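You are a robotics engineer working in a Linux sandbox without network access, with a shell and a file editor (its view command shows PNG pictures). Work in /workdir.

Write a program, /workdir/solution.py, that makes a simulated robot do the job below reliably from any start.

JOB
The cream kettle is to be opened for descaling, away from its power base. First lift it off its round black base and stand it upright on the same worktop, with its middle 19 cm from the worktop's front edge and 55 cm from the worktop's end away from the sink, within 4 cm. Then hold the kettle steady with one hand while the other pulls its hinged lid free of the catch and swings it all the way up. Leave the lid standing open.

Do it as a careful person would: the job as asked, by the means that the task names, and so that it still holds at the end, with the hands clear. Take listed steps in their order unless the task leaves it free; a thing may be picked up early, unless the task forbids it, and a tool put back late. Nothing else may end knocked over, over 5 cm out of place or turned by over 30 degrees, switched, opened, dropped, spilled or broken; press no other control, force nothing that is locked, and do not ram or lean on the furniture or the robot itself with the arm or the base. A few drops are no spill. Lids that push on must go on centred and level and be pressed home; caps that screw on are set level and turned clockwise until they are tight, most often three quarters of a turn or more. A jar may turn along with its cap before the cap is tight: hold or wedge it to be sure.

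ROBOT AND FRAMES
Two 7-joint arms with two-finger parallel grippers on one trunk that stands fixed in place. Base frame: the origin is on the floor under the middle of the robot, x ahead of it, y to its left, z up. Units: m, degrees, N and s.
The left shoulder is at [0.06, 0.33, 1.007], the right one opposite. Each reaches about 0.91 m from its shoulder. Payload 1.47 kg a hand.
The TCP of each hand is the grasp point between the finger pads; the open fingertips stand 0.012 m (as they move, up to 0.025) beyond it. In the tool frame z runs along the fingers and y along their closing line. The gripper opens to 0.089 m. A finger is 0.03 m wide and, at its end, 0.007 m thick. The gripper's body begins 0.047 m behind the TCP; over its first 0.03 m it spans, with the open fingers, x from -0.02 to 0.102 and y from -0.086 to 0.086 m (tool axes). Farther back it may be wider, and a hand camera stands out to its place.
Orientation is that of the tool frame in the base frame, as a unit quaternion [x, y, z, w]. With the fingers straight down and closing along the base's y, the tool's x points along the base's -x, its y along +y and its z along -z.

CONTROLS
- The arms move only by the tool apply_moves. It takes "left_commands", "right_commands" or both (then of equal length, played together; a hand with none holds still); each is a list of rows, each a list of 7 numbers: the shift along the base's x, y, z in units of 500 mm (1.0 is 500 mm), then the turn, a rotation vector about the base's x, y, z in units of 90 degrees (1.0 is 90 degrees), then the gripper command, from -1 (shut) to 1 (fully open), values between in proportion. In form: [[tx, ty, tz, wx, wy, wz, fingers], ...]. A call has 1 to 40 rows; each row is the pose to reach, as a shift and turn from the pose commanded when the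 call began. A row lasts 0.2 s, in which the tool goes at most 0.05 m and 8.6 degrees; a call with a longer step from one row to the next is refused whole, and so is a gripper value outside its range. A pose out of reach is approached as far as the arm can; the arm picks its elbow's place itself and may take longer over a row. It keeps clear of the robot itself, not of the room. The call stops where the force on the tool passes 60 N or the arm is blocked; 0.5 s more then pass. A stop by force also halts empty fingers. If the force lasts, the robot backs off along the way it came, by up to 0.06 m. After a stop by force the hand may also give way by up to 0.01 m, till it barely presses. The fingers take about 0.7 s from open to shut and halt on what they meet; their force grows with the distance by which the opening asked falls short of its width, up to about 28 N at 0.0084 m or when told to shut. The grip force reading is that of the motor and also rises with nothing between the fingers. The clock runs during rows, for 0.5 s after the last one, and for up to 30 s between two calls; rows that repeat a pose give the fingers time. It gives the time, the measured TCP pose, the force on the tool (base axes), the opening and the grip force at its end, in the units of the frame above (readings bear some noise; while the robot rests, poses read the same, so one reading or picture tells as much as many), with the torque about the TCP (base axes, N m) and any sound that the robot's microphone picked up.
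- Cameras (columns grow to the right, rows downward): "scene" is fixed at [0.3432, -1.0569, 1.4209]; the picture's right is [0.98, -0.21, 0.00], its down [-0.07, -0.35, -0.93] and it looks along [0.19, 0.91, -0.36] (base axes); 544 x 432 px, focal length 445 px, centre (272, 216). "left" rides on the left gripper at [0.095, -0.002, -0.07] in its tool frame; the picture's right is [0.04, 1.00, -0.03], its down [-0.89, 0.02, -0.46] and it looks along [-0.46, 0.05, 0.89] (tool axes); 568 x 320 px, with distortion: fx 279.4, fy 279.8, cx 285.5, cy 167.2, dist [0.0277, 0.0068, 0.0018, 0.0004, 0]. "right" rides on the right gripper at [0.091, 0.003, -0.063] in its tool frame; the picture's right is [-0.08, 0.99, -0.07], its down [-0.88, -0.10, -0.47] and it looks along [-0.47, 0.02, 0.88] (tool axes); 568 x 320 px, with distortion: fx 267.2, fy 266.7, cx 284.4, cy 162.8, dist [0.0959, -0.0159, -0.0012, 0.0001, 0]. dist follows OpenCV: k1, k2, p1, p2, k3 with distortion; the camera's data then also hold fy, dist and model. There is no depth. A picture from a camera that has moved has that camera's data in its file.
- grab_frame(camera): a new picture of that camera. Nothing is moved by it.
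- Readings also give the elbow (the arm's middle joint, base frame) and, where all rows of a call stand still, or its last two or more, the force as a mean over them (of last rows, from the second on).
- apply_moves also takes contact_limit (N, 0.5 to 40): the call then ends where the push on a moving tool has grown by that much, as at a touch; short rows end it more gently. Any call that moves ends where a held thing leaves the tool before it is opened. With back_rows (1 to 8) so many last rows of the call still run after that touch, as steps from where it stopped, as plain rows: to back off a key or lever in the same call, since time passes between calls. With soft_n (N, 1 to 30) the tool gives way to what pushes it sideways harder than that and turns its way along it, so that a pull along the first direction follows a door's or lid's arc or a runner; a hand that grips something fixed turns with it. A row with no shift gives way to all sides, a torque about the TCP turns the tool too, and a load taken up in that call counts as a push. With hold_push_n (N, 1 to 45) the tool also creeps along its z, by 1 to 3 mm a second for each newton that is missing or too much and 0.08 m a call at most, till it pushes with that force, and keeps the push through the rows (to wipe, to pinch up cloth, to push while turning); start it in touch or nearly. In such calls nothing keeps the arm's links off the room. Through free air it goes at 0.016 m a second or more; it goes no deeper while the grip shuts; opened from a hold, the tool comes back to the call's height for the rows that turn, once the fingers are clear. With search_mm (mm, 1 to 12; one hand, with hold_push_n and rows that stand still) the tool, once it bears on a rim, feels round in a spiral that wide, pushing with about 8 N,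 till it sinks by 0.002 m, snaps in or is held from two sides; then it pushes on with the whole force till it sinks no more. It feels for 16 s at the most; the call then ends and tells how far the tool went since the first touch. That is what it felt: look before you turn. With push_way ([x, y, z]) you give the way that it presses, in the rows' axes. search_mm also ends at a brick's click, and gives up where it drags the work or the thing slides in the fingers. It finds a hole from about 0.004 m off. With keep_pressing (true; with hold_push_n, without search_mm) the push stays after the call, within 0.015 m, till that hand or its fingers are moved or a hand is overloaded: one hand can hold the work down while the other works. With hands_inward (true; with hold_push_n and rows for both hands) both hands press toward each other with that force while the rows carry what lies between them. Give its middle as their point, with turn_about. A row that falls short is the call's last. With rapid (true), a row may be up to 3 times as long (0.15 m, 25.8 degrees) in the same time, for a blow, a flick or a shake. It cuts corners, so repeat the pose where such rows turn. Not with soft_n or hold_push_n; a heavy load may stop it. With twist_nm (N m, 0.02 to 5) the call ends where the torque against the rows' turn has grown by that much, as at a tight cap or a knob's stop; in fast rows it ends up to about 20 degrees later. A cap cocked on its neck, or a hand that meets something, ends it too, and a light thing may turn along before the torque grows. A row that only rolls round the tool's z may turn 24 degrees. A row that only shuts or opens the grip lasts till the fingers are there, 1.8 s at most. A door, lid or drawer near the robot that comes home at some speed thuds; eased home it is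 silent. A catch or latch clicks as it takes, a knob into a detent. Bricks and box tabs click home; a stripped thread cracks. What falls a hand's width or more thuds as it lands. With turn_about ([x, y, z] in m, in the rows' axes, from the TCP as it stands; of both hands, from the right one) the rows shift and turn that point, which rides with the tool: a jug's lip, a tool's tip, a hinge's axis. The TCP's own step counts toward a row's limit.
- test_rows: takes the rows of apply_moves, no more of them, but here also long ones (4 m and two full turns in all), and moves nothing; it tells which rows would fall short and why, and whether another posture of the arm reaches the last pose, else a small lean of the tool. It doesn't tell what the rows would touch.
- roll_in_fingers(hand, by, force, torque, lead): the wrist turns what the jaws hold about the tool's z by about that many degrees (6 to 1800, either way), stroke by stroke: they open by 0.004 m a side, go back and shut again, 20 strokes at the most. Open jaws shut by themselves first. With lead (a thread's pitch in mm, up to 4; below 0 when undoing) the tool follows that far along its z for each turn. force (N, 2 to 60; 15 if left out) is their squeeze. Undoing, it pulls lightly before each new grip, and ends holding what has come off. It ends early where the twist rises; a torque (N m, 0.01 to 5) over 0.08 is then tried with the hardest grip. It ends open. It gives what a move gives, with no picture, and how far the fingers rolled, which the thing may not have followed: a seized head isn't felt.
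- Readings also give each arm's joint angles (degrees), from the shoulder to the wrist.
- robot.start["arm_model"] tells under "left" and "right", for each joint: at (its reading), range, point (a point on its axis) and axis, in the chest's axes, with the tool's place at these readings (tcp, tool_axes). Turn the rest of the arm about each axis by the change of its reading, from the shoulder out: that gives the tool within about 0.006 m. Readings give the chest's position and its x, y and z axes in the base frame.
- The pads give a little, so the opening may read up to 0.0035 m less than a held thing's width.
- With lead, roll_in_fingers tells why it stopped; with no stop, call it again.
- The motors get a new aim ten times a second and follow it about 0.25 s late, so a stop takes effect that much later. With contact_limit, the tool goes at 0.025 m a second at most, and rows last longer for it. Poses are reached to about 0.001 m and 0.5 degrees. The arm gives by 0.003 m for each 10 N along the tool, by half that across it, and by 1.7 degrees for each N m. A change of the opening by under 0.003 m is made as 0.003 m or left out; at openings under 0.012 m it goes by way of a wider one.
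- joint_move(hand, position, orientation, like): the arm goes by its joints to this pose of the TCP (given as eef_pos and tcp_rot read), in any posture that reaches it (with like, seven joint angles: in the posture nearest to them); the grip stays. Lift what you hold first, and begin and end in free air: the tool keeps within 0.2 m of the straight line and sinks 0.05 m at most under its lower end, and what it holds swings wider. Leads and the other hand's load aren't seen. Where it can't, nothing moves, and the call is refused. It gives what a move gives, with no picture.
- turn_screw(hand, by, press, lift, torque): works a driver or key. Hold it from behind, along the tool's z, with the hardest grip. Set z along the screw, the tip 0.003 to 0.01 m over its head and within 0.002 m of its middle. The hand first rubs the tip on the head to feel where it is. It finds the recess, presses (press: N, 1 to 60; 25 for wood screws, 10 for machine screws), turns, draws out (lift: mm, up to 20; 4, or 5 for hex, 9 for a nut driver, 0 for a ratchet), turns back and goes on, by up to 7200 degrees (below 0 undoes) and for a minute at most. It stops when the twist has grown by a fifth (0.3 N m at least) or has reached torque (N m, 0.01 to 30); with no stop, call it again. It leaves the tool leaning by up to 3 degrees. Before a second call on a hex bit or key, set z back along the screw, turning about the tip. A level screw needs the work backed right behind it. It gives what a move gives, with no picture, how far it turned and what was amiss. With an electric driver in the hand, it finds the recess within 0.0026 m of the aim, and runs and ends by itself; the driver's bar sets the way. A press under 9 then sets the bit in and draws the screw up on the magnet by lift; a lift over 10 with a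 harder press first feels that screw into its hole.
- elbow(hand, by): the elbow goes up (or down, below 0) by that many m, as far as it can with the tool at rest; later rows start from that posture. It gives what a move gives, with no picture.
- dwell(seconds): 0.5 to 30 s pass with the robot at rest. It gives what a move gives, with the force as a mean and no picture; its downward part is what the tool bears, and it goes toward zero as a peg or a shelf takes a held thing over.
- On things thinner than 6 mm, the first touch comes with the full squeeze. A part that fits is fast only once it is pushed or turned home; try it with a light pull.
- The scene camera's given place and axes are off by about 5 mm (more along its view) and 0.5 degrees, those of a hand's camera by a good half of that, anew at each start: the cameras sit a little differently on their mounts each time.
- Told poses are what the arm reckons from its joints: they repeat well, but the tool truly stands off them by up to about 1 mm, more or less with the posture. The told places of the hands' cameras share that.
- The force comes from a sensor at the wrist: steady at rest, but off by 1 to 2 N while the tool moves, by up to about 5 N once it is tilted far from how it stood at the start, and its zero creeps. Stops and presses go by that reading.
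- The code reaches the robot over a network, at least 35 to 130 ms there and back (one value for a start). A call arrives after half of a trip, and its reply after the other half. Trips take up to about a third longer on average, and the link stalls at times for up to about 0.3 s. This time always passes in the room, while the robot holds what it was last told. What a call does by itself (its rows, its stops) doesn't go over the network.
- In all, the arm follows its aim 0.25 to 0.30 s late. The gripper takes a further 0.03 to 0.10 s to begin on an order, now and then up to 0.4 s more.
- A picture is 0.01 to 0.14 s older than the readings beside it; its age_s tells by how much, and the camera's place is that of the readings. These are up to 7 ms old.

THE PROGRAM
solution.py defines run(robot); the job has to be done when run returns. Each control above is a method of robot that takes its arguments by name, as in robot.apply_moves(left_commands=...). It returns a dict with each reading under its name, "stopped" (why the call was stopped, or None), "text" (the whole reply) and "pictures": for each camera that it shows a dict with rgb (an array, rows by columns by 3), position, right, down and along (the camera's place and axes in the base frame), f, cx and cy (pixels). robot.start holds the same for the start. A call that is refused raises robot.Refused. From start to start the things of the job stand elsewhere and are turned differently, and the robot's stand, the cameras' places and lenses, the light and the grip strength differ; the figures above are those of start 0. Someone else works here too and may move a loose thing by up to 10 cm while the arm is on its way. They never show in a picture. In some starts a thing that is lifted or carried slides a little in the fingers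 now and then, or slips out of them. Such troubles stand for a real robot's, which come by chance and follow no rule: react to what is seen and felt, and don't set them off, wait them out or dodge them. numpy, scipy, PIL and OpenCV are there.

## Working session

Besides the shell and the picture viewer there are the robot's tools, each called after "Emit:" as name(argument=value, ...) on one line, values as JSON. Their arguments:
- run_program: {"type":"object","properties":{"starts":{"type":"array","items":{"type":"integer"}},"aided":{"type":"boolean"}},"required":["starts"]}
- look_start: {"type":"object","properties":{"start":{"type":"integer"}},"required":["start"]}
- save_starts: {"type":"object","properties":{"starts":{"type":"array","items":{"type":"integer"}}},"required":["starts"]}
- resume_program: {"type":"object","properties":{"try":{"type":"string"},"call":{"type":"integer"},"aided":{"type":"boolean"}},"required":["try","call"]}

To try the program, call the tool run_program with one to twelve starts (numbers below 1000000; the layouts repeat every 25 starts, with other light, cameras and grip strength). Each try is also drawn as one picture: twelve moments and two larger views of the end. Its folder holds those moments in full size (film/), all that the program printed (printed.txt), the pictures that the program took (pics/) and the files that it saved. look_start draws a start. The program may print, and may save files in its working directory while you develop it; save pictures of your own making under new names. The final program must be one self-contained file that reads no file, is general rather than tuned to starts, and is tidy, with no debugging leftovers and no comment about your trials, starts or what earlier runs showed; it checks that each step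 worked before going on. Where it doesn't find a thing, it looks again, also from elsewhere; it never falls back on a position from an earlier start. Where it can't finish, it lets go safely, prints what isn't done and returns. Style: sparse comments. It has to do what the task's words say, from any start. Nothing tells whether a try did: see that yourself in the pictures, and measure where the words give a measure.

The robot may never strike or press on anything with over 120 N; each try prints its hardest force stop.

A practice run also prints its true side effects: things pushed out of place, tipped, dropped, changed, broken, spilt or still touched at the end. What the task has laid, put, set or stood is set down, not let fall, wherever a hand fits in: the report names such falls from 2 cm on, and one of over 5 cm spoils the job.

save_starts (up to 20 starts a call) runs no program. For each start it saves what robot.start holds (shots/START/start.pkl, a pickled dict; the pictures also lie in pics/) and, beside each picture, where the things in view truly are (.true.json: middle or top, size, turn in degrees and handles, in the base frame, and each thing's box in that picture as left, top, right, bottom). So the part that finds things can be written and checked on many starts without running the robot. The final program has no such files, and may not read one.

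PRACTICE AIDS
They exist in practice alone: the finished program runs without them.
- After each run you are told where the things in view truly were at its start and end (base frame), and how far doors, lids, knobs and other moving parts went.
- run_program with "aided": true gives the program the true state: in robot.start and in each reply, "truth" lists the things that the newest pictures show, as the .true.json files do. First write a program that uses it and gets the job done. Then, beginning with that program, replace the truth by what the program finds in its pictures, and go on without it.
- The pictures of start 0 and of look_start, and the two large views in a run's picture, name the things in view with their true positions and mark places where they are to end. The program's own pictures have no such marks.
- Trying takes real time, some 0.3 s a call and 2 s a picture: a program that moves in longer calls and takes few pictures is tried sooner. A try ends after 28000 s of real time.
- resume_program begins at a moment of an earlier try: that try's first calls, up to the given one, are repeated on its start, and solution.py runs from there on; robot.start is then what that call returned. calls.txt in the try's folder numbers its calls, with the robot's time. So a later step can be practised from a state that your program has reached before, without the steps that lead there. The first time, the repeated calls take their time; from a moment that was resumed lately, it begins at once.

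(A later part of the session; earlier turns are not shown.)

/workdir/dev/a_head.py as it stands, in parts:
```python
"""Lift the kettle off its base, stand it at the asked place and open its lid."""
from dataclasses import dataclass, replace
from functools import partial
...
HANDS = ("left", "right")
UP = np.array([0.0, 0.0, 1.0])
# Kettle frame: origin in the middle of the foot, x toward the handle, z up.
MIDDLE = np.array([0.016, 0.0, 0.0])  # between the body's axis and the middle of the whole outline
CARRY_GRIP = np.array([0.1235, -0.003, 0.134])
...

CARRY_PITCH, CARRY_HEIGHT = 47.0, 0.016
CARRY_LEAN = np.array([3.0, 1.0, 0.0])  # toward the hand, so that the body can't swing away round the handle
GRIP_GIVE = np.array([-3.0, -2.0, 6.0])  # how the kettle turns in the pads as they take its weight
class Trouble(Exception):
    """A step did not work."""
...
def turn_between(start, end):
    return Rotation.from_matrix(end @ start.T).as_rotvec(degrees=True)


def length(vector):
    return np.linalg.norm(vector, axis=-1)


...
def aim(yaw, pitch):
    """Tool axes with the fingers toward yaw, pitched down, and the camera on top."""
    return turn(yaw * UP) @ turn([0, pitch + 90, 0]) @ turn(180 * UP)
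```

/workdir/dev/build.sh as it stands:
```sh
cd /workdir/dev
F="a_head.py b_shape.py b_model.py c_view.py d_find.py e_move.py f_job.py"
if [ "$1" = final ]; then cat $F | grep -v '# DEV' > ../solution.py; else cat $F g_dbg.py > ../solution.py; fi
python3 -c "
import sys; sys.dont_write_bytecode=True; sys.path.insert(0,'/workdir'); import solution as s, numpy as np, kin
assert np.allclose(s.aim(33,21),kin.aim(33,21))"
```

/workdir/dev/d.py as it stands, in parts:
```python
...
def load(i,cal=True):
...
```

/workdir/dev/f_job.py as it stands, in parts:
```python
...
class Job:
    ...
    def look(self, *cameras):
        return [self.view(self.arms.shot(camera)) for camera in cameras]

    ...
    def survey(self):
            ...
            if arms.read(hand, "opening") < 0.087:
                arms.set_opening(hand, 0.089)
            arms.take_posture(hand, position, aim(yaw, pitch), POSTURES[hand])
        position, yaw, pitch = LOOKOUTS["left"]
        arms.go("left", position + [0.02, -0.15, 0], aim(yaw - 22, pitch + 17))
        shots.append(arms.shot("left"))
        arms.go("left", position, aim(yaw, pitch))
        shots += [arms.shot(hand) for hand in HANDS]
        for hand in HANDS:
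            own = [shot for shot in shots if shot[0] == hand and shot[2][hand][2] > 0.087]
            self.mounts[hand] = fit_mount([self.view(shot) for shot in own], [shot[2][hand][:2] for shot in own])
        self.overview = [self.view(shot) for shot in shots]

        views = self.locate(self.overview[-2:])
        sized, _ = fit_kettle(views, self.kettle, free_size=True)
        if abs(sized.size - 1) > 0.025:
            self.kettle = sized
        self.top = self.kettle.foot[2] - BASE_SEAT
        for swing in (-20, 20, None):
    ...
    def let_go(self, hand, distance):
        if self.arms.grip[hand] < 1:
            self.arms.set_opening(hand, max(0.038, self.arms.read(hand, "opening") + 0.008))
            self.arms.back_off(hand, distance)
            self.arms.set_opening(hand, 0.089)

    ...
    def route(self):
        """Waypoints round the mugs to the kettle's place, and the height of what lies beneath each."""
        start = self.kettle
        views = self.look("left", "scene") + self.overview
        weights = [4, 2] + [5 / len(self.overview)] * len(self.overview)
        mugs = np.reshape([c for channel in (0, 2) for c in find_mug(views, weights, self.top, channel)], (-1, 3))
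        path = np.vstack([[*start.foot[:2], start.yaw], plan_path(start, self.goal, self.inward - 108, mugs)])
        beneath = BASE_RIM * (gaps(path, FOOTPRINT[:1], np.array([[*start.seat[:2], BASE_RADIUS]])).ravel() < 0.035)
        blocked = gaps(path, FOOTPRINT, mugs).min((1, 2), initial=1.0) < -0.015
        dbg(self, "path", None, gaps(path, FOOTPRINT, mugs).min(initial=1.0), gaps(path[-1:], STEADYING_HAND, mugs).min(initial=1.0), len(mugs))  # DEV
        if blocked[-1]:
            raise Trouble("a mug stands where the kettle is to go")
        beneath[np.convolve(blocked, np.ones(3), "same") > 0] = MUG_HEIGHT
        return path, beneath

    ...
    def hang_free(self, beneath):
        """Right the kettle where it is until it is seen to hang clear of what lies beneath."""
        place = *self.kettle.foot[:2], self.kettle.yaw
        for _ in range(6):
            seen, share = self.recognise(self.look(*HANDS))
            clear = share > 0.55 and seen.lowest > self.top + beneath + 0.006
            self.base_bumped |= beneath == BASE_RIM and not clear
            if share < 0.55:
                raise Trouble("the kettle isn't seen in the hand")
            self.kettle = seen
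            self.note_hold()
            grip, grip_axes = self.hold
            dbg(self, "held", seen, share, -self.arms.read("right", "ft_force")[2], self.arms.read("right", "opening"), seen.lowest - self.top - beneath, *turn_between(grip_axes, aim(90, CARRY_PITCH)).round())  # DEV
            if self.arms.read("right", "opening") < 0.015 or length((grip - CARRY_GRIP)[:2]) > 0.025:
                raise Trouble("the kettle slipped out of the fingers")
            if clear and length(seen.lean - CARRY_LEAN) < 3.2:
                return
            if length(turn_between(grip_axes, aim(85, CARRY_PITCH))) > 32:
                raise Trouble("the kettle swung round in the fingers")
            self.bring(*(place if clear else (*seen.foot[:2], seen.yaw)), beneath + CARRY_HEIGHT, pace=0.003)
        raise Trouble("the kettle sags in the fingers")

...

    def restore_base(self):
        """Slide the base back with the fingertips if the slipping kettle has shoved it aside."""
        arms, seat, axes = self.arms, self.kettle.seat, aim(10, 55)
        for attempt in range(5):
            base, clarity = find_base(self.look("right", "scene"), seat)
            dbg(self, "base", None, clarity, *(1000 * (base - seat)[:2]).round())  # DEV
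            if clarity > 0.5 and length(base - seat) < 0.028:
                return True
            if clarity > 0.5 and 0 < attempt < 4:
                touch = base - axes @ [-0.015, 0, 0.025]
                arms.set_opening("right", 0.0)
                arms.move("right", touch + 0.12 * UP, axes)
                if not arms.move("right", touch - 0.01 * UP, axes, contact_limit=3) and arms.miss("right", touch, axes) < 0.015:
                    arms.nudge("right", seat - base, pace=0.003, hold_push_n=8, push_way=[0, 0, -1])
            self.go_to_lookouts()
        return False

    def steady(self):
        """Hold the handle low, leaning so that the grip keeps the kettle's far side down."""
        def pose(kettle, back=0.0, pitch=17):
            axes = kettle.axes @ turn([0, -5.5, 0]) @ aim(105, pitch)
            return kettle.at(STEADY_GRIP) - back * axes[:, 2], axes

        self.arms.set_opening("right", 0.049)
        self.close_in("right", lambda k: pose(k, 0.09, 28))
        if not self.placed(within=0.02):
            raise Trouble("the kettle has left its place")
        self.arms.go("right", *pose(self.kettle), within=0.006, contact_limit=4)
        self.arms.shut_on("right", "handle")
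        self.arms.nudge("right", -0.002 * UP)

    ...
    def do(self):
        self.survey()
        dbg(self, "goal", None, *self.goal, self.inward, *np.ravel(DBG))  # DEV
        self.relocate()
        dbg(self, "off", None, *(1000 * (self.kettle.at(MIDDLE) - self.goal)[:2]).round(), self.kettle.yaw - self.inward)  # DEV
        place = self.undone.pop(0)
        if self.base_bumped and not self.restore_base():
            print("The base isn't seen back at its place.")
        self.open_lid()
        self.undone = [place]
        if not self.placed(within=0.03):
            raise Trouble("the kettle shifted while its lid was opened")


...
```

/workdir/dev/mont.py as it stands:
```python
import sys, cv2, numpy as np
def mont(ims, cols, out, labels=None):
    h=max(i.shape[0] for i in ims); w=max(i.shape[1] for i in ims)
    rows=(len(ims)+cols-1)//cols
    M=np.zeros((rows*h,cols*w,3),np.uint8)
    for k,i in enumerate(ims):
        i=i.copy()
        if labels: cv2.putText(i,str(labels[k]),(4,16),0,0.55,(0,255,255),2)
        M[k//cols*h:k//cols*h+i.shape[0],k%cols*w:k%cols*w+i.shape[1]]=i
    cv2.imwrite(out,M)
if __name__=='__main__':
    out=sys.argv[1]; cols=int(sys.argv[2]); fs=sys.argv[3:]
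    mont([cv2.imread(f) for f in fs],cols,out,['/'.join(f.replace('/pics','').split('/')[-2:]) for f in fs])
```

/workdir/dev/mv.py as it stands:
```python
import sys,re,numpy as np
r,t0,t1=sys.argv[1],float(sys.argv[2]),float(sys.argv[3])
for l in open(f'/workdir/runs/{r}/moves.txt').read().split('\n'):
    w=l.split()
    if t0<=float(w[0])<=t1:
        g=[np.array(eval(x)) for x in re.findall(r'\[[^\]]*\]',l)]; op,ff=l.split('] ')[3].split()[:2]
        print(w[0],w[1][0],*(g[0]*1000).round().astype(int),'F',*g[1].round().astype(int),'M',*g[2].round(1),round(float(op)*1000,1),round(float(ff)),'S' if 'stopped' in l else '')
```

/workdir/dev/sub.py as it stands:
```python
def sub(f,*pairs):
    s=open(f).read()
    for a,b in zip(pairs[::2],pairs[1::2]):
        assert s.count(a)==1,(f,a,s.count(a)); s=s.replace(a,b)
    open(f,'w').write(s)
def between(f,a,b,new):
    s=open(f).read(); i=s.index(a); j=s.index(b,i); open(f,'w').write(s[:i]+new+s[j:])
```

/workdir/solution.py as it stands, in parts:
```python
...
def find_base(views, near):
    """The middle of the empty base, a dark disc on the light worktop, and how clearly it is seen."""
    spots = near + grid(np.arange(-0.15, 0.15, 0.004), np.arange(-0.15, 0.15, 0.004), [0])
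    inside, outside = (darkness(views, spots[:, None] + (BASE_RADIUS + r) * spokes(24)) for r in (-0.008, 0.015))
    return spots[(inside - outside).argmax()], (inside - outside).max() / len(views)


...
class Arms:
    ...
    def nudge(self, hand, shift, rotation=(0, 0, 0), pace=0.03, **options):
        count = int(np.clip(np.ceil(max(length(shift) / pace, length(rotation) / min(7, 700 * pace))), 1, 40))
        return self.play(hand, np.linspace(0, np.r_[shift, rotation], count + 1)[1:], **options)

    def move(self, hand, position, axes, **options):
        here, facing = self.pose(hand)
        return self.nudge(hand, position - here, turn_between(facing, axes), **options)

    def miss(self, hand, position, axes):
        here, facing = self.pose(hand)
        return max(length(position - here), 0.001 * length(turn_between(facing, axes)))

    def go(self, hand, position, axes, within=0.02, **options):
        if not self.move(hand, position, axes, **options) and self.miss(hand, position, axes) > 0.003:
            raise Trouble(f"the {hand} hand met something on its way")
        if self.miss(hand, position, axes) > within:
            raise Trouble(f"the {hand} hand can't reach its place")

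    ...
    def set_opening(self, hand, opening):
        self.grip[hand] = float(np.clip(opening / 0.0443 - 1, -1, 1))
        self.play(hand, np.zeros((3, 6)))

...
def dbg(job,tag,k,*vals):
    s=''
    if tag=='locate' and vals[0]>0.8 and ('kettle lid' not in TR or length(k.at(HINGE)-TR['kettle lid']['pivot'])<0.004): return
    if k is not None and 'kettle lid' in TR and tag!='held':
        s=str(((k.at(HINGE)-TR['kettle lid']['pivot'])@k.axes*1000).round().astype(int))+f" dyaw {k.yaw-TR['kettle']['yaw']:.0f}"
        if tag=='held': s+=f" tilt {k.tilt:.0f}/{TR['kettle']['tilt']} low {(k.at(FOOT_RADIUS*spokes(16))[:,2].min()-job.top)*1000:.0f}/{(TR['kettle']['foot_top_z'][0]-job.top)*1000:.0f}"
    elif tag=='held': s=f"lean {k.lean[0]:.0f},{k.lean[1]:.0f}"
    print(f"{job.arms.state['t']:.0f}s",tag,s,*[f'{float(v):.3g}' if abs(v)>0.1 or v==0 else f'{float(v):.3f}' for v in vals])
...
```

Emit:
run_program(starts=[75,77,78,83], aided=true)

```text
start 75: the program ran to its end; ended at 260 s after 136 calls; force stops 0; side effects: none; picture: runs/032_start75/film.png
truly, at the start (base frame, m): kettle middle [0.686, -0.264, 1.02], turned -73.0 degrees; right worktop top [0.644, -0.116, 0.906], turned -93.0 degrees; kettle lid middle [0.679, -0.237, 1.121], turned to -0.0 degrees (shut 0.0, open 82.0); mug middle [0.511, -0.197, 0.953], turned 134.0 degrees
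truly, at the end (base frame, m): kettle middle [0.525, 0.047, 1.004], turned -111.0 degrees; right worktop top [0.644, -0.116, 0.906], turned -93.0 degrees; kettle lid middle [0.518, 0.026, 1.162], turned to 82.0 degrees (shut 0.0, open 82.0); kettle switch middle [0.427, 0.059, 0.928], turned to 0.0 degrees (shut 0.0, open 14.0); mug middle [0.511, -0.197, 0.953], turned 134.0 degrees; mug middle [0.529, -0.324, 0.953], turned 19.0 degrees; kettle base middle [0.68, -0.234, 0.917], turned -59.0 degrees
truly, parts that move: kettle lid turns from 0 (shut) to 82 (open) degrees: -0 at the start, -0 to 82 on the way, 82 at the end; kettle switch turns from 0 (shut) to 14 (open) degrees: 0 at the start, 0 to 0 on the way, 0 at the end
10s goal  0.528 0.060 0.906 -3 0.571 0.253
30s path  0.002 0.071 4
35s held lean -0,1 1 14 0.028 0.011 -6 -2 9
DROP at 5
52s held lean -1,-8 0.725 5.8 0.036 -0.017 -11 -11 -10
Setting the kettle down: the kettle slipped out of the fingers.
84s path  0.034 0.067 4
89s held lean 1,-3 0.984 14 0.029 -0.002 -5 -5 10
92s held lean 3,1 0.992 14.2 0.029 0.016 -5 -6 10
107s held lean 1,2 0.994 14.1 0.029 0.012 -7 -5 9
139s off  2 2 -108
139s base  0.559 -2 -62
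149s base  0.854 2 -62
159.7 STOP [-0.8, -0.5, 0.9] row 5 (right hand): the force on the tool changed by as muc
180s base  0.798 -2 -2
19 (81, 45, 1) (80, 27, 1) (81, 45, 1)
260s lid  81 82
Done: the kettle stands at its place with its lid open.

start 77: the program ran to its end; ended at 216 s after 151 calls; force stops 0; side effects: none; picture: runs/032_start77/film.png
truly, at the start (base frame, m): kettle middle [0.686, -0.254, 1.017], turned -92.0 degrees; right worktop top [0.639, -0.127, 0.904], turned -93.0 degrees; kettle lid middle [0.688, -0.226, 1.118], turned to -0.0 degrees (shut 0.0, open 82.0); mug middle [0.463, -0.182, 0.951], turned 72.0 degrees
truly, at the end (base frame, m): kettle middle [0.522, 0.03, 1.001], turned -111.0 degrees; right worktop top [0.639, -0.127, 0.904], turned -93.0 degrees; kettle lid middle [0.514, 0.009, 1.16], turned to 82.0 degrees (shut 0.0, open 82.0); kettle switch middle [0.423, 0.042, 0.925], turned to 0.0 degrees (shut 0.0, open 14.0); mug middle [0.463, -0.182, 0.951], turned 72.0 degrees; mug middle [0.504, -0.319, 0.951], turned 73.0 degrees; top drawer middle [0.573, -0.18, 0.78], slid to 0.0 (shut 0.0, open 0.475)
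truly, parts that move: kettle lid turns from 0 (shut) to 82 (open) degrees: -0 at the start, -0 to 82 on the way, 82 at the end; tap spout turns from 0 (shut) to 60 (open) degrees: 0 at the start, 0 to 0 on the way, 0 at the end; kettle switch turns from 0 (shut) to 14 (open) degrees: 0 at the start, 0 to 0 on the way, 0 at the end; top drawer slides from 0 (shut) to 475 (open) mm: 0 at the start, 0 to 0 on the way, 0 at the end; second drawer slides from 0 (shut) to 475 (open) mm: 0 at the start, 0 to 0 on the way, 0 at the end
10s goal  0.524 0.048 0.904 -2.5 0.417 0.234
29s path  0.034 0.035 5
34s held lean 0,-1 0.994 13.2 0.029 0.009 -5 -4 10
36s held lean 3,1 1 13.2 0.029 0.012 -5 -4 9
DROP at 5
52s held lean 7,-11 0.949 -2.4 0.028 -0.023 0 -14 22
55s held lean 5,-5 0.995 10.8 0.029 -0.008 3 -18 20
58s held lean 3,-4 0.973 12.1 0.032 -0.005 5 -23 17
60s held lean 1,-3 0.821 13.3 0.034 -0.002 5 -27 13
62s held lean -2,-4 0.901 12.3 0.036 -0.001 2 -35 3
Setting the kettle down: the kettle swung round in the fingers.
98s path  0.035 0.036 5
103s held lean 1,-1 0.986 12.8 0.027 0.008 -5 -3 8
104.5 STOP [-0.9, 0.8, -8.0] row 3 (right hand): the force on the tool changed by as muc
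104s held lean 1,-5 0.968 8 0.032 -0.003 -5 -8 9
107s held lean 1,-5 0.934 11.5 0.037 -0.003 -7 -14 13
110s held lean 1,1 0.98 13.3 0.037 0.014 -8 -14 15
124s held lean -1,2 0.982 12.9 0.037 0.012 -12 -14 15
126s held lean 2,1 0.985 13.1 0.037 0.013 -14 -14 17
153s off  1 -4 -108
153s base  0.709 10 -14
19 (83, 44, 1) (82, 31, 2) (83, 44, 1)
215s lid  82 82
Done: the kettle stands at its place with its lid open.

start 78: the program ran to its end; ended at 154 s after 107 calls; force stops 0; side effects: none; picture: runs/032_start78/film.png
truly, at the start (base frame, m): kettle middle [0.671, -0.197, 1.025], turned -85.0 degrees; right worktop top [0.625, -0.057, 0.911], turned -89.0 degrees; kettle lid middle [0.669, -0.169, 1.125], turned to -0.0 degrees (shut 0.0, open 82.0); mug middle [0.484, -0.144, 0.958], turned 84.0 degrees; mug middle [0.497, -0.296, 0.958], turned 62.0 degrees
truly, at the end (base frame, m): kettle middle [0.495, 0.099, 1.009], turned -109.0 degrees; right worktop top [0.625, -0.057, 0.911], turned -89.0 degrees; kettle lid middle [0.489, 0.079, 1.167], turned to 81.9 degrees (shut 0.0, open 82.0); kettle switch middle [0.396, 0.108, 0.933], turned to 0.0 degrees (shut 0.0, open 14.0); mug middle [0.484, -0.144, 0.958], turned 84.0 degrees; mug middle [0.497, -0.296, 0.958], turned 62.0 degrees; kettle base middle [0.671, -0.161, 0.922], turned -84.0 degrees
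truly, parts that move: kettle lid turns from 0 (shut) to 82 (open) degrees: -0 at the start, -0 to 82 on the way, 81.9 at the end; tap spout turns from 0 (shut) to 60 (open) degrees: 0 at the start, 0 to 0 on the way, 0 at the end; kettle switch turns from 0 (shut) to 14 (open) degrees: 0 at the start, 0 to 0 on the way, 0 at the end
9s goal  0.498 0.115 0.91 1 0.516 0.335
28s path  0.034 0.062 4
33s held lean 3,2 0.993 11 0.025 0.014 -3 -1 6
DROP at 2
40s held lean -0,3 1 -0.100 0.027 -0.004 -7 2 6
42s held lean -0,1 0.996 11.2 0.027 0.013 -10 1 9
44s held lean 1,1 1 10.9 0.027 0.013 -12 1 11
60s held lean 1,-0 0.969 10.5 0.027 0.012 -14 0 13
62s held lean 3,1 0.97 10.7 0.027 0.013 -14 0 13
88s off  2 0 -110
88s base  0.567 -10 2
20 (0, 96, 3) (80, 35, 2) (81, 53, 1)
154s lid  80 82
Done: the kettle stands at its place with its lid open.

start 83: the program ran to its end; ended at 242 s after 136 calls; force stops 0; side effects: none; picture: runs/032_start83/film.png
truly, at the start (base frame, m): kettle middle [0.709, -0.212, 1.03], turned -66.0 degrees; right worktop top [0.633, -0.066, 0.916], turned -91.0 degrees; kettle lid middle [0.698, -0.186, 1.13], turned to -0.0 degrees (shut 0.0, open 82.0); mug middle [0.436, -0.207, 0.963], turned 89.0 degrees
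truly, at the end (base frame, m): kettle middle [0.509, 0.095, 1.014], turned -110.0 degrees; right worktop top [0.633, -0.066, 0.916], turned -91.0 degrees; kettle lid middle [0.503, 0.074, 1.172], turned to 82.0 degrees (shut 0.0, open 82.0); kettle switch middle [0.411, 0.105, 0.938], turned to 0.0 degrees (shut 0.0, open 14.0); mug middle [0.436, -0.207, 0.963], turned 89.0 degrees
truly, parts that move: kettle lid turns from 0 (shut) to 82 (open) degrees: -0 at the start, -0 to 82 on the way, 82 at the end; kettle switch turns from 0 (shut) to 14 (open) degrees: 0 at the start, 0 to 0 on the way, 0 at the end
9s goal  0.513 0.109 0.916 -1 0.478 0.179
30s path  0.067 0.118 4
33s held lean 4,2 1 10.2 0.025 0.014 -3 -0 6
DROP at 5
49s held lean 0,-0 0.933 0.5 0 -0.023 -5 -1 19
Setting the kettle down: the kettle slipped out of the fingers.
75s path  0.075 0.118 4
81s held lean 3,2 0.994 10.3 0.025 0.016 -3 -1 6
93s held lean 3,1 0.969 9.6 0.025 0.011 -3 -0 6
99s held lean 3,2 0.974 10.8 0.025 0.013 -3 0 6
102s held lean 3,1 0.99 9.8 0.025 0.011 -3 0 6
123s off  2 2 -109
123s base  0.529 42 -66
132s base  0.906 46 -70
142.6 STOP [0.3, 0.4, -0.4] row 5 (right hand): the force on the tool changed by as muc
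163s base  0.812 -2 2
19 (0, 103, 5) (81, 19, 2) (82, 41, 1)
242s lid  82 82
Done: the kettle stands at its place with its lid open.
```

```bash
cd /workdir && python3 dev/mv.py 032_start77 62 98; awk '$2=="right" && $1>60 && $1<100' runs/032_start77/moves.txt | sed -E 's/^([0-9.]+).*(\[[^]]*\]) .*/\1 \2/' | awk 'NR%3==1'; ls runs/032_start77/film runs/032_start77/pics | grep png | tr '\n' ' '
```

```text
62.0 r 627 -289 1084 F -1 1 -12 M -1.0 0.4 -0.0 35.6 20 
63.6 r 628 -289 1083 F -2 0 -9 M -0.8 0.3 -0.0 35.6 20 
64.6 r 628 -288 1079 F 0 0 -8 M -0.6 0.3 -0.1 34.0 20 
65.6 r 628 -289 1077 F -1 0 -6 M -0.5 0.2 -0.2 33.2 20 
66.6 r 627 -288 1075 F 0 0 -6 M -0.4 0.2 -0.1 31.6 19 
67.6 r 628 -288 1072 F -1 0 -5 M -0.4 0.2 -0.2 30.0 19 
68.4 r 627 -289 1071 F -1 -1 -4 M -0.4 0.2 -0.2 28.8 20 
69.2 r 628 -289 1070 F 0 -1 -2 M -0.3 0.1 -0.1 28.4 20 
70.0 r 627 -289 1070 F 0 -2 -1 M -0.3 0.1 -0.1 28.4 21 
72.6 r 626 -288 1069 F 0 1 0 M -0.1 -0.1 -0.1 37.6 0 
78.8 r 527 -310 1160 F 0 1 0 M -0.1 -0.1 -0.1 37.6 0 
80.3 r 527 -310 1160 F 0 1 0 M -0.1 -0.1 -0.1 88.8 0 
83.7 r 552 -294 1182 F 0 1 0 M -0.1 -0.0 -0.1 88.8 0 
87.7 r 586 -297 1111 F 0 1 1 M -0.1 0.0 -0.1 88.8 0 
89.5 r 586 -297 1111 F 0 1 1 M -0.1 0.0 -0.1 44.0 0 
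93.6 r 645 -305 1051 F 0 1 0 M -0.1 -0.0 -0.1 44.0 0 
95.0 r 644 -305 1051 F 0 1 0 M -0.1 0.0 -0.1 32.0 0 
96.6 r 653 -308 1050 F 0 1 1 M -0.1 0.0 -0.1 32.0 0 
98.0 r 653 -308 1050 F -1 2 0 M -0.4 0.1 -0.0 24.8 20 
62.0 [2.6, -9.7, 1.9, 129.3, 19.0, 14.8, 22.2]
65.6 [3.9, -9.1, 1.1, 130.3, 22.0, 12.5, 19.9]
68.4 [4.8, -8.8, 0.4, 131.0, 24.2, 11.3, 18.1]
72.6 [6.2, -8.8, -0.6, 131.3, 27.4, 10.8, 15.8]
83.7 [-17.6, -31.9, 21.2, 135.5, -8.9, 21.3, 30.6]
93.6 [-21.2, -3.6, 23.8, 124.5, -20.1, 19.2, 37.0]
98.0 [-21.4, -1.8, 24.0, 122.4, -22.8, 20.3, 38.2]
00_0s.png 01_19s.png 02_36s.png 03_50s.png 04_69s.png 05_89s.png 06_104s.png 07_125s.png 08_151s.png 09_163s.png 10_194s.png 11_216s.png 000_left.png 000_right.png 000_scene.png 005_left.png 007_left.png 008_right.png 009_scene.png 012_right.png 015_right.png 022_left.png 023_scene.png 025_left.png 026_right.png 029_left.png 030_right.png 040_left.png 041_right.png 043_left.png 044_right.png 047_left.png 048_right.png 050_left.png 051_right.png 053_left.png 054_right.png 069_left.png 070_right.png 072_right.png 075_right.png 083_left.png 084_scene.png 086_left.png 087_right.png 090_left.png 091_right.png 093_left.png 094_right.png 096_left.png 098_right.png 108_left.png 109_right.png 111_left.png 112_right.png 128_left.png 129_right.png 130_right.png 131_scene.png 134_right.png 140_left.png 142_left.png 175_left.png 176_right.png 
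```

```bash
cd /workdir && F=runs/032_start77/film; P=runs/032_start77/pics; python3 - <<E
import cv2,sys; sys.path.insert(0,'dev')
from mont import mont
fs=['$F/03_50s.png','$F/04_69s.png','$F/05_89s.png','$P/084_scene.png','$F/06_104s.png','$F/07_125s.png']
mont([cv2.resize(cv2.imread(f),(544,432))[130:400,130:450] for f in fs],3,'dev/a.png',[f.split('/')[-1] for f in fs])
E
```

```text
(no output)
```

View /workdir/dev/a.png

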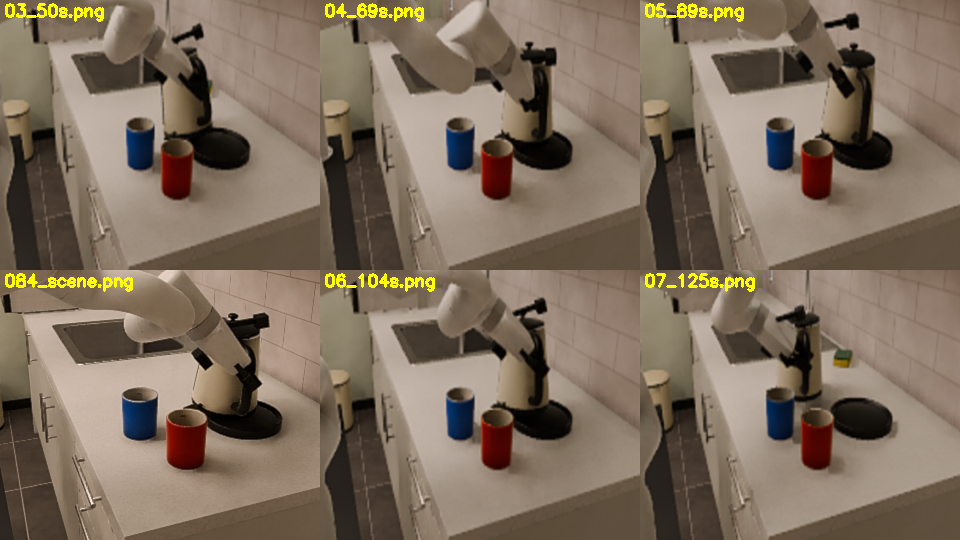

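```bash
cd /workdir && python3 - <<'E'
import json,glob,pickle
for r in ('031_start77','032_start77','031_start78'):
    st,L=pickle.load(open(f'runs/{r}/log.pkl','rb')); seen=[]
    for (c,p,h),T,t in L:
        m=T.get('mug')
        if m and m['centre'][1]<-0.25 and (not seen or seen[-1][1]!=m['centre']): seen.append((t,m['centre']))
    print(r,seen)
E
```

```text
031_start77 [(62.9, [0.504, -0.319, 0.951]), (155.9, [0.489, -0.333, 0.951])]
032_start77 [(124.5, [0.504, -0.319, 0.951])]
031_start78 [(165.6, [0.482, -0.3, 0.958])]
```

```bash
cd /workdir/dev && python3 - <<'E'
from sub import *
sub('f_job.py','if length(turn_between(grip_axes, aim(85, CARRY_PITCH))) > 32:','if length(turn_between(grip_axes, aim(85, CARRY_PITCH)) / [32, 20, 28]) > 1:',
'''        for hand in HANDS:
            job.let_go(hand, 0.1)''','''        for hand in HANDS:
            with suppress(robot.Refused):
                job.let_go(hand, 0.1)''')
sub('a_head.py','from dataclasses','from contextlib import suppress\nfrom dataclasses')
sub('g_dbg.py',"    s=''\n","    s=''\n    if tag=='held' and vals[0]>0.85 and vals[3]>0.006 or tag=='path' and min(vals[:2])>0.015: return\n    if tag=='goal': vals=(*vals[:2],min(vals[-2:]))\n")
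E
bash build.sh && echo built
```

```text
built
```

Emit:
run_program(starts=[100,101,102,103,104,105,106,107,108,109,110,111])

```text
start 100: the program ran to its end; ended at 185 s after 115 calls; force stops 0; side effects: none; picture: runs/033_start100/film.png
truly, at the start (base frame, m): kettle middle [0.686, -0.264, 1.02], turned -73.0 degrees; right worktop top [0.644, -0.116, 0.906], turned -93.0 degrees; kettle lid middle [0.679, -0.237, 1.121], turned to -0.0 degrees (shut 0.0, open 82.0)
truly, at the end (base frame, m): kettle middle [0.531, 0.048, 1.004], turned -111.0 degrees; right worktop top [0.644, -0.116, 0.906], turned -93.0 degrees; kettle lid middle [0.524, 0.027, 1.162], turned to 81.9 degrees (shut 0.0, open 82.0); kettle switch middle [0.432, 0.059, 0.928], turned to 0.0 degrees (shut 0.0, open 14.0); mug middle [0.511, -0.197, 0.953], turned 134.0 degrees; mug middle [0.528, -0.323, 0.953], turned 20.0 degrees; kettle base middle [0.678, -0.234, 0.917], turned -74.0 degrees; top drawer middle [0.578, -0.168, 0.783], slid to 0.0 (shut 0.0, open 0.475)
truly, parts that move: kettle lid turns from 0 (shut) to 82 (open) degrees: -0 at the start, -0 to 82 on the way, 81.9 at the end; kettle switch turns from 0 (shut) to 14 (open) degrees: 0 at the start, 0 to 0 on the way, 0 at the end; top drawer slides from 0 (shut) to 475 (open) mm: 0 at the start, 0 to 0 on the way, 0 at the end; second drawer slides from 0 (shut) to 475 (open) mm: 0 at the start, 0 to 0 on the way, 0 at the end
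9s goal  0.534 0.061 0.256
30s path  -0.014 0.068 5
34s held lean 3,4 0.816 12.9 0.025 0.017 -3 1 6
40s held lean -1,1 0.961 12.2 0.026 0.006 -7 1 7
62s held lean 3,-1 0.988 12.7 0.026 0.006 -7 -1 11
93s off  1 1 -107
93s base  0.228 -10 10
102s base  0.517 -6 -6
20 (2, 203, 9) (81, 30, 3) (81, 55, 2)
185s lid  82 81
Done: the kettle stands at its place with its lid open.

start 101: the program ran to its end; ended at 143 s after 94 calls; force stops 0; side effects: none; picture: runs/033_start101/film.png
truly, at the start (base frame, m): kettle middle [0.693, -0.181, 1.029], turned -95.0 degrees; right worktop top [0.636, -0.048, 0.915], turned -89.0 degrees; kettle lid middle [0.696, -0.153, 1.13], turned to -0.0 degrees (shut 0.0, open 82.0); mug middle [0.382, -0.149, 0.962], turned 92.0 degrees; mug middle [0.472, -0.293, 0.962], turned 28.0 degrees
truly, at the end (base frame, m): kettle middle [0.513, 0.108, 1.013], turned -109.0 degrees; right worktop top [0.636, -0.048, 0.915], turned -89.0 degrees; kettle lid middle [0.507, 0.087, 1.171], turned to 81.9 degrees (shut 0.0, open 82.0); kettle switch middle [0.414, 0.116, 0.937], turned to 0.0 degrees (shut 0.0, open 14.0); mug middle [0.382, -0.149, 0.962], turned 92.0 degrees; mug middle [0.472, -0.293, 0.962], turned 28.0 degrees
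truly, parts that move: kettle lid turns from 0 (shut) to 82 (open) degrees: -0 at the start, -0 to 82 on the way, 81.9 at the end; kettle switch turns from 0 (shut) to 14 (open) degrees: 0 at the start, 0 to 0 on the way, 0 at the end
9s goal  0.512 0.12 0.244
76s off  3 4 -109
19 (3, 163, 8) (81, 33, 1) (82, 51, 3)
143s lid  80 82
Done: the kettle stands at its place with its lid open.

start 102: the program ran to its end; ended at 150 s after 99 calls; force stops 0; side effects: none; picture: runs/033_start102/film.png
truly, at the start (base frame, m): kettle middle [0.686, -0.254, 1.017], turned -92.0 degrees; right worktop top [0.639, -0.127, 0.904], turned -93.0 degrees; kettle lid middle [0.688, -0.226, 1.118], turned to -0.0 degrees (shut 0.0, open 82.0); mug middle [0.463, -0.182, 0.951], turned 72.0 degrees
truly, at the end (base frame, m): kettle middle [0.521, 0.034, 1.001], turned -112.0 degrees; right worktop top [0.639, -0.127, 0.904], turned -93.0 degrees; kettle lid middle [0.513, 0.013, 1.16], turned to 82.0 degrees (shut 0.0, open 82.0); kettle switch middle [0.422, 0.047, 0.925], turned to 0.0 degrees (shut 0.0, open 14.0); mug middle [0.463, -0.182, 0.951], turned 72.0 degrees; mug middle [0.504, -0.319, 0.951], turned 73.0 degrees
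truly, parts that move: kettle lid turns from 0 (shut) to 82 (open) degrees: -0 at the start, -0 to 82 on the way, 82 at the end; tap spout turns from 0 (shut) to 60 (open) degrees: 0 at the start, 0 to 0 on the way, 0 at the end; kettle switch turns from 0 (shut) to 14 (open) degrees: 0 at the start, 0 to 0 on the way, 0 at the end; top drawer slides from 0 (shut) to 475 (open) mm: 0 at the start, 0 to 0 on the way, 0 at the end; second drawer slides from 0 (shut) to 475 (open) mm: 0 at the start, 0 to 0 on the way, 0 at the end
11s goal  0.524 0.048 0.212
35s held lean -1,-2 1 13.3 0.030 0.005 -7 -5 10
86s off  2 1 -109
86s base  0.77 -2 10
20 (83, 41, 2) (82, 32, 3) (83, 41, 2)
150s lid  82 83
Done: the kettle stands at its place with its lid open.

start 103: the program ran to its end; ended at 199 s after 128 calls; force stops 0; side effects: none; picture: runs/033_start103/film.png
truly, at the start (base frame, m): kettle middle [0.671, -0.197, 1.025], turned -85.0 degrees; right worktop top [0.625, -0.057, 0.911], turned -89.0 degrees; kettle lid middle [0.669, -0.169, 1.125], turned to -0.0 degrees (shut 0.0, open 82.0); mug middle [0.484, -0.144, 0.958], turned 84.0 degrees; mug middle [0.497, -0.296, 0.958], turned 62.0 degrees
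truly, at the end (base frame, m): kettle middle [0.5, 0.093, 1.009], turned -106.0 degrees; right worktop top [0.625, -0.057, 0.911], turned -89.0 degrees; kettle lid middle [0.495, 0.072, 1.167], turned to 82.0 degrees (shut 0.0, open 82.0); kettle switch middle [0.401, 0.097, 0.933], turned to 0.0 degrees (shut 0.0, open 14.0); mug middle [0.484, -0.144, 0.958], turned 84.0 degrees; mug middle [0.497, -0.296, 0.958], turned 62.0 degrees; kettle base middle [0.67, -0.162, 0.922], turned -84.0 degrees; top drawer middle [0.563, -0.114, 0.787], slid to 0.0 (shut 0.0, open 0.475)
truly, parts that move: kettle lid turns from 0 (shut) to 82 (open) degrees: -0 at the start, -0 to 82 on the way, 82 at the end; tap spout turns from 0 (shut) to 60 (open) degrees: 0 at the start, 0 to 0 on the way, 0 at the end; kettle switch turns from 0 (shut) to 14 (open) degrees: 0 at the start, 0 to 0 on the way, 0 at the end; top drawer slides from 0 (shut) to 475 (open) mm: 0 at the start, 0 to 0 on the way, 0 at the end
9s goal  0.499 0.111 0.312
34s held lean -1,-6 0.981 10.6 0.032 -0.006 -7 -7 10
87s off  3 -1 -106
87s base  0.46 2 2
96s base  0.365 2 6
98s base  0.367 2 -2
101s base  0.367 -2 14
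103s base  0.375 2 -2
The base isn't seen back at its place.
23 (4, 252, 14) (79, 34, 2) (80, 52, 2)
199s lid  82 82
Done: the kettle stands at its place with its lid open.

start 104: the program ran to its end; ended at 141 s after 92 calls; force stops 0; side effects: none; picture: runs/033_start104/film.png
truly, at the start (base frame, m): kettle middle [0.705, -0.162, 1.022], turned -84.0 degrees; right worktop top [0.62, -0.026, 0.908], turned -83.0 degrees; kettle lid middle [0.703, -0.134, 1.123], turned to -0.0 degrees (shut 0.0, open 82.0); mug middle [0.473, -0.124, 0.955], turned 61.0 degrees
truly, at the end (base frame, m): kettle middle [0.474, 0.118, 1.006], turned -101.0 degrees; right worktop top [0.62, -0.026, 0.908], turned -83.0 degrees; kettle lid middle [0.47, 0.097, 1.164], turned to 81.9 degrees (shut 0.0, open 82.0); kettle switch middle [0.375, 0.114, 0.93], turned to 0.0 degrees (shut 0.0, open 14.0); mug middle [0.473, -0.124, 0.955], turned 61.0 degrees; mug middle [0.476, -0.283, 0.955], turned 106.0 degrees
truly, parts that move: kettle lid turns from 0 (shut) to 82 (open) degrees: -0 at the start, -0 to 82 on the way, 81.9 at the end; tap spout turns from 0 (shut) to 60 (open) degrees: 0 at the start, 0 to 0 on the way, 0 at the end; kettle switch turns from 0 (shut) to 14 (open) degrees: 0 at the start, 0 to 0 on the way, 0 at the end; top drawer slides from 0 (shut) to 475 (open) mm: 0 at the start, 0 to 0 on the way, 0 at the end; second drawer slides from 0 (shut) to 475 (open) mm: 0 at the start, 0 to 0 on the way, 0 at the end
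9s goal  0.476 0.129 0.358
78s off  -0 5 -108
20 (82, 55, 1) (81, 35, 0) (82, 55, 1)
141s lid  83 83
Done: the kettle stands at its place with its lid open.

start 105: the program ran to its end; ended at 140 s after 89 calls; force stops 0; side effects: none; picture: runs/033_start105/film.png
truly, at the start (base frame, m): kettle middle [0.658, -0.278, 1.028], turned -103.0 degrees; right worktop top [0.614, -0.127, 0.914], turned -95.0 degrees; kettle lid middle [0.664, -0.251, 1.128], turned to -0.0 degrees (shut 0.0, open 82.0); mug middle [0.392, -0.28, 0.961], turned 117.0 degrees
truly, at the end (base frame, m): kettle middle [0.504, 0.042, 1.012], turned -114.0 degrees; right worktop top [0.614, -0.127, 0.914], turned -95.0 degrees; kettle lid middle [0.496, 0.022, 1.17], turned to 82.0 degrees (shut 0.0, open 82.0); kettle switch middle [0.406, 0.059, 0.936], turned to 0.0 degrees (shut 0.0, open 14.0); mug middle [0.392, -0.28, 0.961], turned 117.0 degrees; top drawer middle [0.546, -0.177, 0.79], slid to 0.0 (shut 0.0, open 0.475)
truly, parts that move: kettle lid turns from 0 (shut) to 82 (open) degrees: -0 at the start, -0 to 82 on the way, 82 at the end; tap spout turns from 0 (shut) to 60 (open) degrees: 0 at the start, 0 to 0 on the way, 0 at the end; kettle switch turns from 0 (shut) to 14 (open) degrees: 0 at the start, 0 to 0 on the way, 0 at the end; top drawer slides from 0 (shut) to 475 (open) mm: 0 at the start, 0 to 0 on the way, 0 at the end
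9s goal  0.509 0.055 0.106
78s off  -0 2 -108
18 (0, 96, 3) (82, 30, 1) (83, 47, 1)
140s lid  83 83
Done: the kettle stands at its place with its lid open.

start 106: the program ran to its end; ended at 149 s after 93 calls; force stops 0; side effects: none; picture: runs/033_start106/film.png
truly, at the start (base frame, m): kettle middle [0.72, -0.248, 1.015], turned -119.0 degrees; right worktop top [0.684, -0.089, 0.901], turned -96.0 degrees; kettle lid middle [0.733, -0.224, 1.116], turned to -0.0 degrees (shut 0.0, open 82.0)
truly, at the end (base frame, m): kettle middle [0.575, 0.081, 0.999], turned -115.0 degrees; right worktop top [0.684, -0.089, 0.901], turned -96.0 degrees; kettle lid middle [0.566, 0.061, 1.157], turned to 82.0 degrees (shut 0.0, open 82.0); kettle switch middle [0.477, 0.101, 0.923], turned to 0.0 degrees (shut 0.0, open 14.0); mug middle [0.532, -0.234, 0.948], turned 89.0 degrees; mug middle [0.445, -0.372, 0.948], turned 7.0 degrees; top drawer middle [0.615, -0.138, 0.778], slid to 0.0 (shut 0.0, open 0.475)
truly, parts that move: kettle lid turns from 0 (shut) to 82 (open) degrees: -0 at the start, -0 to 82 on the way, 82 at the end; kettle switch turns from 0 (shut) to 14 (open) degrees: 0 at the start, 0 to 0 on the way, 0 at the end; top drawer slides from 0 (shut) to 475 (open) mm: 0 at the start, 0 to 0 on the way, 0 at the end; second drawer slides from 0 (shut) to 475 (open) mm: 0 at the start, 0 to 0 on the way, 0 at the end
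10s goal  0.581 0.093 0.188
36s held lean -2,-2 0.971 14.2 0.030 0.003 -7 -4 11
84s off  0 2 -109
84s base  0.511 -6 14
19 (0, 41, 2) (81, 19, 1) (81, 39, 1)
149s lid  80 81
Done: the kettle stands at its place with its lid open.

start 107: the program ran to its end; ended at 144 s after 91 calls; force stops 0; side effects: none; picture: runs/033_start107/film.png
truly, at the start (base frame, m): kettle middle [0.726, -0.164, 1.019], turned -85.0 degrees; right worktop top [0.657, -0.032, 0.905], turned -83.0 degrees; kettle lid middle [0.724, -0.136, 1.119], turned to -0.0 degrees (shut 0.0, open 82.0); mug middle [0.444, -0.185, 0.952], turned 135.0 degrees; mug middle [0.435, -0.33, 0.952], turned 91.0 degrees
truly, at the end (base frame, m): kettle middle [0.515, 0.115, 1.003], turned -104.0 degrees; right worktop top [0.657, -0.032, 0.905], turned -83.0 degrees; kettle lid middle [0.511, 0.094, 1.161], turned to 82.0 degrees (shut 0.0, open 82.0); kettle switch middle [0.416, 0.114, 0.927], turned to 0.0 degrees (shut 0.0, open 14.0); mug middle [0.444, -0.185, 0.952], turned 135.0 degrees; mug middle [0.435, -0.33, 0.952], turned 91.0 degrees
truly, parts that move: kettle lid turns from 0 (shut) to 82 (open) degrees: -0 at the start, -0 to 82 on the way, 82 at the end; tap spout turns from 0 (shut) to 60 (open) degrees: 0 at the start, 0 to 0 on the way, 0 at the end; kettle switch turns from 0 (shut) to 14 (open) degrees: 0 at the start, 0 to 0 on the way, 0 at the end; top drawer slides from 0 (shut) to 475 (open) mm: 0 at the start, 0 to 0 on the way, 0 at the end; second drawer slides from 0 (shut) to 475 (open) mm: 0 at the start, 0 to 0 on the way, 0 at the end
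9s goal  0.516 0.126 0.334
80s off  1 6 -109
19 (1, 74, 4) (81, 31, 3) (82, 52, 2)
144s lid  83 82
Done: the kettle stands at its place with its lid open.

start 108: the program ran to its end; ended at 168 s after 103 calls; force stops 0; side effects: none; picture: runs/033_start108/film.png
truly, at the start (base frame, m): kettle middle [0.709, -0.212, 1.03], turned -66.0 degrees; right worktop top [0.633, -0.066, 0.916], turned -91.0 degrees; kettle lid middle [0.698, -0.186, 1.13], turned to -0.0 degrees (shut 0.0, open 82.0); mug middle [0.436, -0.207, 0.963], turned 89.0 degrees
truly, at the end (base frame, m): kettle middle [0.513, 0.092, 1.014], turned -107.0 degrees; right worktop top [0.633, -0.066, 0.916], turned -91.0 degrees; kettle lid middle [0.507, 0.07, 1.172], turned to 82.0 degrees (shut 0.0, open 82.0); kettle switch middle [0.414, 0.097, 0.938], turned to 0.0 degrees (shut 0.0, open 14.0); mug middle [0.436, -0.207, 0.963], turned 89.0 degrees
truly, parts that move: kettle lid turns from 0 (shut) to 82 (open) degrees: -0 at the start, -0 to 82 on the way, 82 at the end; kettle switch turns from 0 (shut) to 14 (open) degrees: 0 at the start, 0 to 0 on the way, 0 at the end
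12s goal  0.514 0.106 0.291
90s off  1 1 -105
21 (4, 183, 10) (81, 36, 1) (81, 61, 3)
168s lid  82 82
Done: the kettle stands at its place with its lid open.

start 109: the program ran to its end; ended at 141 s after 88 calls; force stops 0; side effects: none; picture: runs/033_start109/film.png
truly, at the start (base frame, m): kettle middle [0.672, -0.231, 1.021], turned -73.0 degrees; right worktop top [0.61, -0.092, 0.907], turned -95.0 degrees; kettle lid middle [0.664, -0.204, 1.122], turned to -0.0 degrees (shut 0.0, open 82.0); mug middle [0.386, -0.147, 0.955], turned 131.0 degrees; mug middle [0.409, -0.305, 0.955], turned -7.0 degrees
truly, at the end (base frame, m): kettle middle [0.501, 0.077, 1.005], turned -114.0 degrees; right worktop top [0.61, -0.092, 0.907], turned -95.0 degrees; kettle lid middle [0.492, 0.057, 1.163], turned to 82.0 degrees (shut 0.0, open 82.0); kettle switch middle [0.403, 0.094, 0.929], turned to 0.0 degrees (shut 0.0, open 14.0); mug middle [0.386, -0.147, 0.955], turned 131.0 degrees; mug middle [0.409, -0.305, 0.955], turned -7.0 degrees
truly, parts that move: kettle lid turns from 0 (shut) to 82 (open) degrees: -0 at the start, -0 to 82 on the way, 82 at the end; kettle switch turns from 0 (shut) to 14 (open) degrees: 0 at the start, 0 to 0 on the way, 0 at the end
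9s goal  0.507 0.091 0.444
79s off  0 1 -109
17 (0, 94, 4) (81, 22, 3) (82, 47, 1)
141s lid  82 82
Done: the kettle stands at its place with its lid open.

start 110: the program ran to its end; ended at 149 s after 88 calls; force stops 0; side effects: none; picture: runs/033_start110/film.png
truly, at the start (base frame, m): kettle middle [0.72, -0.235, 1.025], turned -84.0 degrees; right worktop top [0.678, -0.091, 0.911], turned -90.0 degrees; kettle lid middle [0.718, -0.208, 1.126], turned to -0.0 degrees (shut 0.0, open 82.0); mug middle [0.435, -0.148, 0.958], turned 145.0 degrees; mug middle [0.464, -0.316, 0.958], turned 37.0 degrees
truly, at the end (base frame, m): kettle middle [0.552, 0.064, 1.009], turned -106.0 degrees; right worktop top [0.678, -0.091, 0.911], turned -90.0 degrees; kettle lid middle [0.547, 0.043, 1.167], turned to 82.0 degrees (shut 0.0, open 82.0); kettle switch middle [0.453, 0.067, 0.933], turned to 0.0 degrees (shut 0.0, open 14.0); mug middle [0.435, -0.148, 0.958], turned 145.0 degrees; mug middle [0.464, -0.316, 0.958], turned 37.0 degrees; kettle base middle [0.717, -0.205, 0.922], turned -72.0 degrees; top drawer middle [0.615, -0.147, 0.788], slid to 0.0 (shut 0.0, open 0.475)
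truly, parts that move: kettle lid turns from 0 (shut) to 82 (open) degrees: -0 at the start, -0 to 82 on the way, 82 at the end; kettle switch turns from 0 (shut) to 14 (open) degrees: 0 at the start, 0 to 0 on the way, 0 at the end; top drawer slides from 0 (shut) to 475 (open) mm: 0 at the start, 0 to 0 on the way, 0 at the end; second drawer slides from 0 (shut) to 475 (open) mm: 0 at the start, 0 to 0 on the way, 0 at the end
9s goal  0.556 0.079 0.368
82s off  1 1 -106
17 (0, 88, 3) (81, 19, 1) (82, 48, 1)
149s lid  82 82
Done: the kettle stands at its place with its lid open.

start 111: the program ran to its end; ended at 153 s after 96 calls; force stops 0; side effects: none; picture: runs/033_start111/film.png
truly, at the start (base frame, m): kettle middle [0.764, -0.197, 1.023], turned -70.0 degrees; right worktop top [0.681, -0.054, 0.909], turned -88.0 degrees; kettle lid middle [0.755, -0.17, 1.124], turned to -0.0 degrees (shut 0.0, open 82.0); mug middle [0.47, -0.28, 0.957], turned 20.0 degrees
truly, at the end (base frame, m): kettle middle [0.545, 0.098, 1.007], turned -107.0 degrees; right worktop top [0.681, -0.054, 0.909], turned -88.0 degrees; kettle lid middle [0.539, 0.077, 1.166], turned to 81.9 degrees (shut 0.0, open 82.0); kettle switch middle [0.446, 0.103, 0.931], turned to 0.0 degrees (shut 0.0, open 14.0); mug middle [0.57, -0.08, 0.957], turned 111.0 degrees; mug middle [0.47, -0.28, 0.957], turned 20.0 degrees
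truly, parts that move: kettle lid turns from 0 (shut) to 82 (open) degrees: -0 at the start, -0 to 82 on the way, 81.9 at the end; kettle switch turns from 0 (shut) to 14 (open) degrees: 0 at the start, 0 to 0 on the way, 0 at the end
9s goal  0.55 0.11 0.474
89s off  -2 4 -110
20 (84, 47, 1) (82, 22, 2) (84, 47, 1)
152s lid  83 83
Done: the kettle stands at its place with its lid open.
```

```bash
cd /workdir/dev && python3 - <<'E'
from sub import *
between('f_job.py','    def restore_base(self):','    def steady(self):','''    def spot_base(self):
        self.arms.grip["right"] = 1.0
        self.arms.move("right", self.kettle.seat + [-0.22, -0.03, 0.23], aim(5, 22))
        for camera in ("right", "left", "scene"):
            base, clarity = find_base(self.look(camera), self.kettle.seat)
            dbg(self, "base", None, clarity, *(1000 * (base - self.kettle.seat)[:2]).round())  # DEV
            if clarity > 0.5:
                return base
        raise Trouble("the base isn't seen")

    def restore_base(self):
        """Slide the base back with the fingertips if the slipping kettle has shoved it aside."""
        arms, seat, axes = self.arms, self.kettle.seat, aim(10, 55)
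        for _ in range(4):
            base = self.spot_base()
            if length(base - seat) < 0.028:
                return
            touch = base - axes @ FINGER_CORNER
            arms.set_opening("right", 0.0)
            arms.go("right", touch + 0.12 * UP, axes)
            if not arms.move("right", touch - 0.01 * UP, axes, contact_limit=3):
                if arms.miss("right", touch, axes) < 0.015:
                    arms.nudge("right", seat - base, pace=0.003, hold_push_n=8, push_way=[0, 0, -1])
            arms.nudge("right", 0.15 * UP)
        raise Trouble("the base won't slide back")

''')
sub('f_job.py','''        if self.base_bumped and not self.restore_base():
            print("The base isn't seen back at its place.")
''','''        try:
            if self.base_bumped:
                self.restore_base()
        except Trouble as trouble:
            print(f"The base may be out of place: {trouble}.")
''',
'''min((1, 2), initial=1.0) < -0.015
''','''min((1, 2), initial=1.0) < -0.015
        blocked[0] = False
''')
sub('a_head.py','MIDDLE = np.array([0.016,','MIDDLE = np.array([0.021,','''
CARRY_PITCH, CARRY_HEIGHT''','''
FINGER_CORNER = np.array([-0.015, 0.0, 0.025])  # of the shut gripper, in the tool frame
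CARRY_PITCH, CARRY_HEIGHT''')
E
bash build.sh final && cd .. && wc -l solution.py && awk 'length>120 {print FILENAME": "FNR": "length": "$0}' solution.py; grep -n "dbg\|DBG\|DEV" solution.py; grep -c "#" solution.py
```

```text
941 solution.py
solution.py: 392: 122:     leads = [edge[i].max() - edge[:, abs(distances - distances[edge[i].argmax()]) > 0.025].max() for edge in (front, end)]
solution.py: 406: 126:         return (view.rgb[..., c] > 1.2 * view.rgb[..., 2 - c] + 0.06) & (view.rgb[..., c] > (1.35 - c / 7) * view.rgb[..., 1])
solution.py: 669: 126:             arms.take_posture("right", shoulder + 0.24 * reach + 0.22 * way, aim(self.kettle.yaw + 90, 28), POSTURES["right"])
14
```

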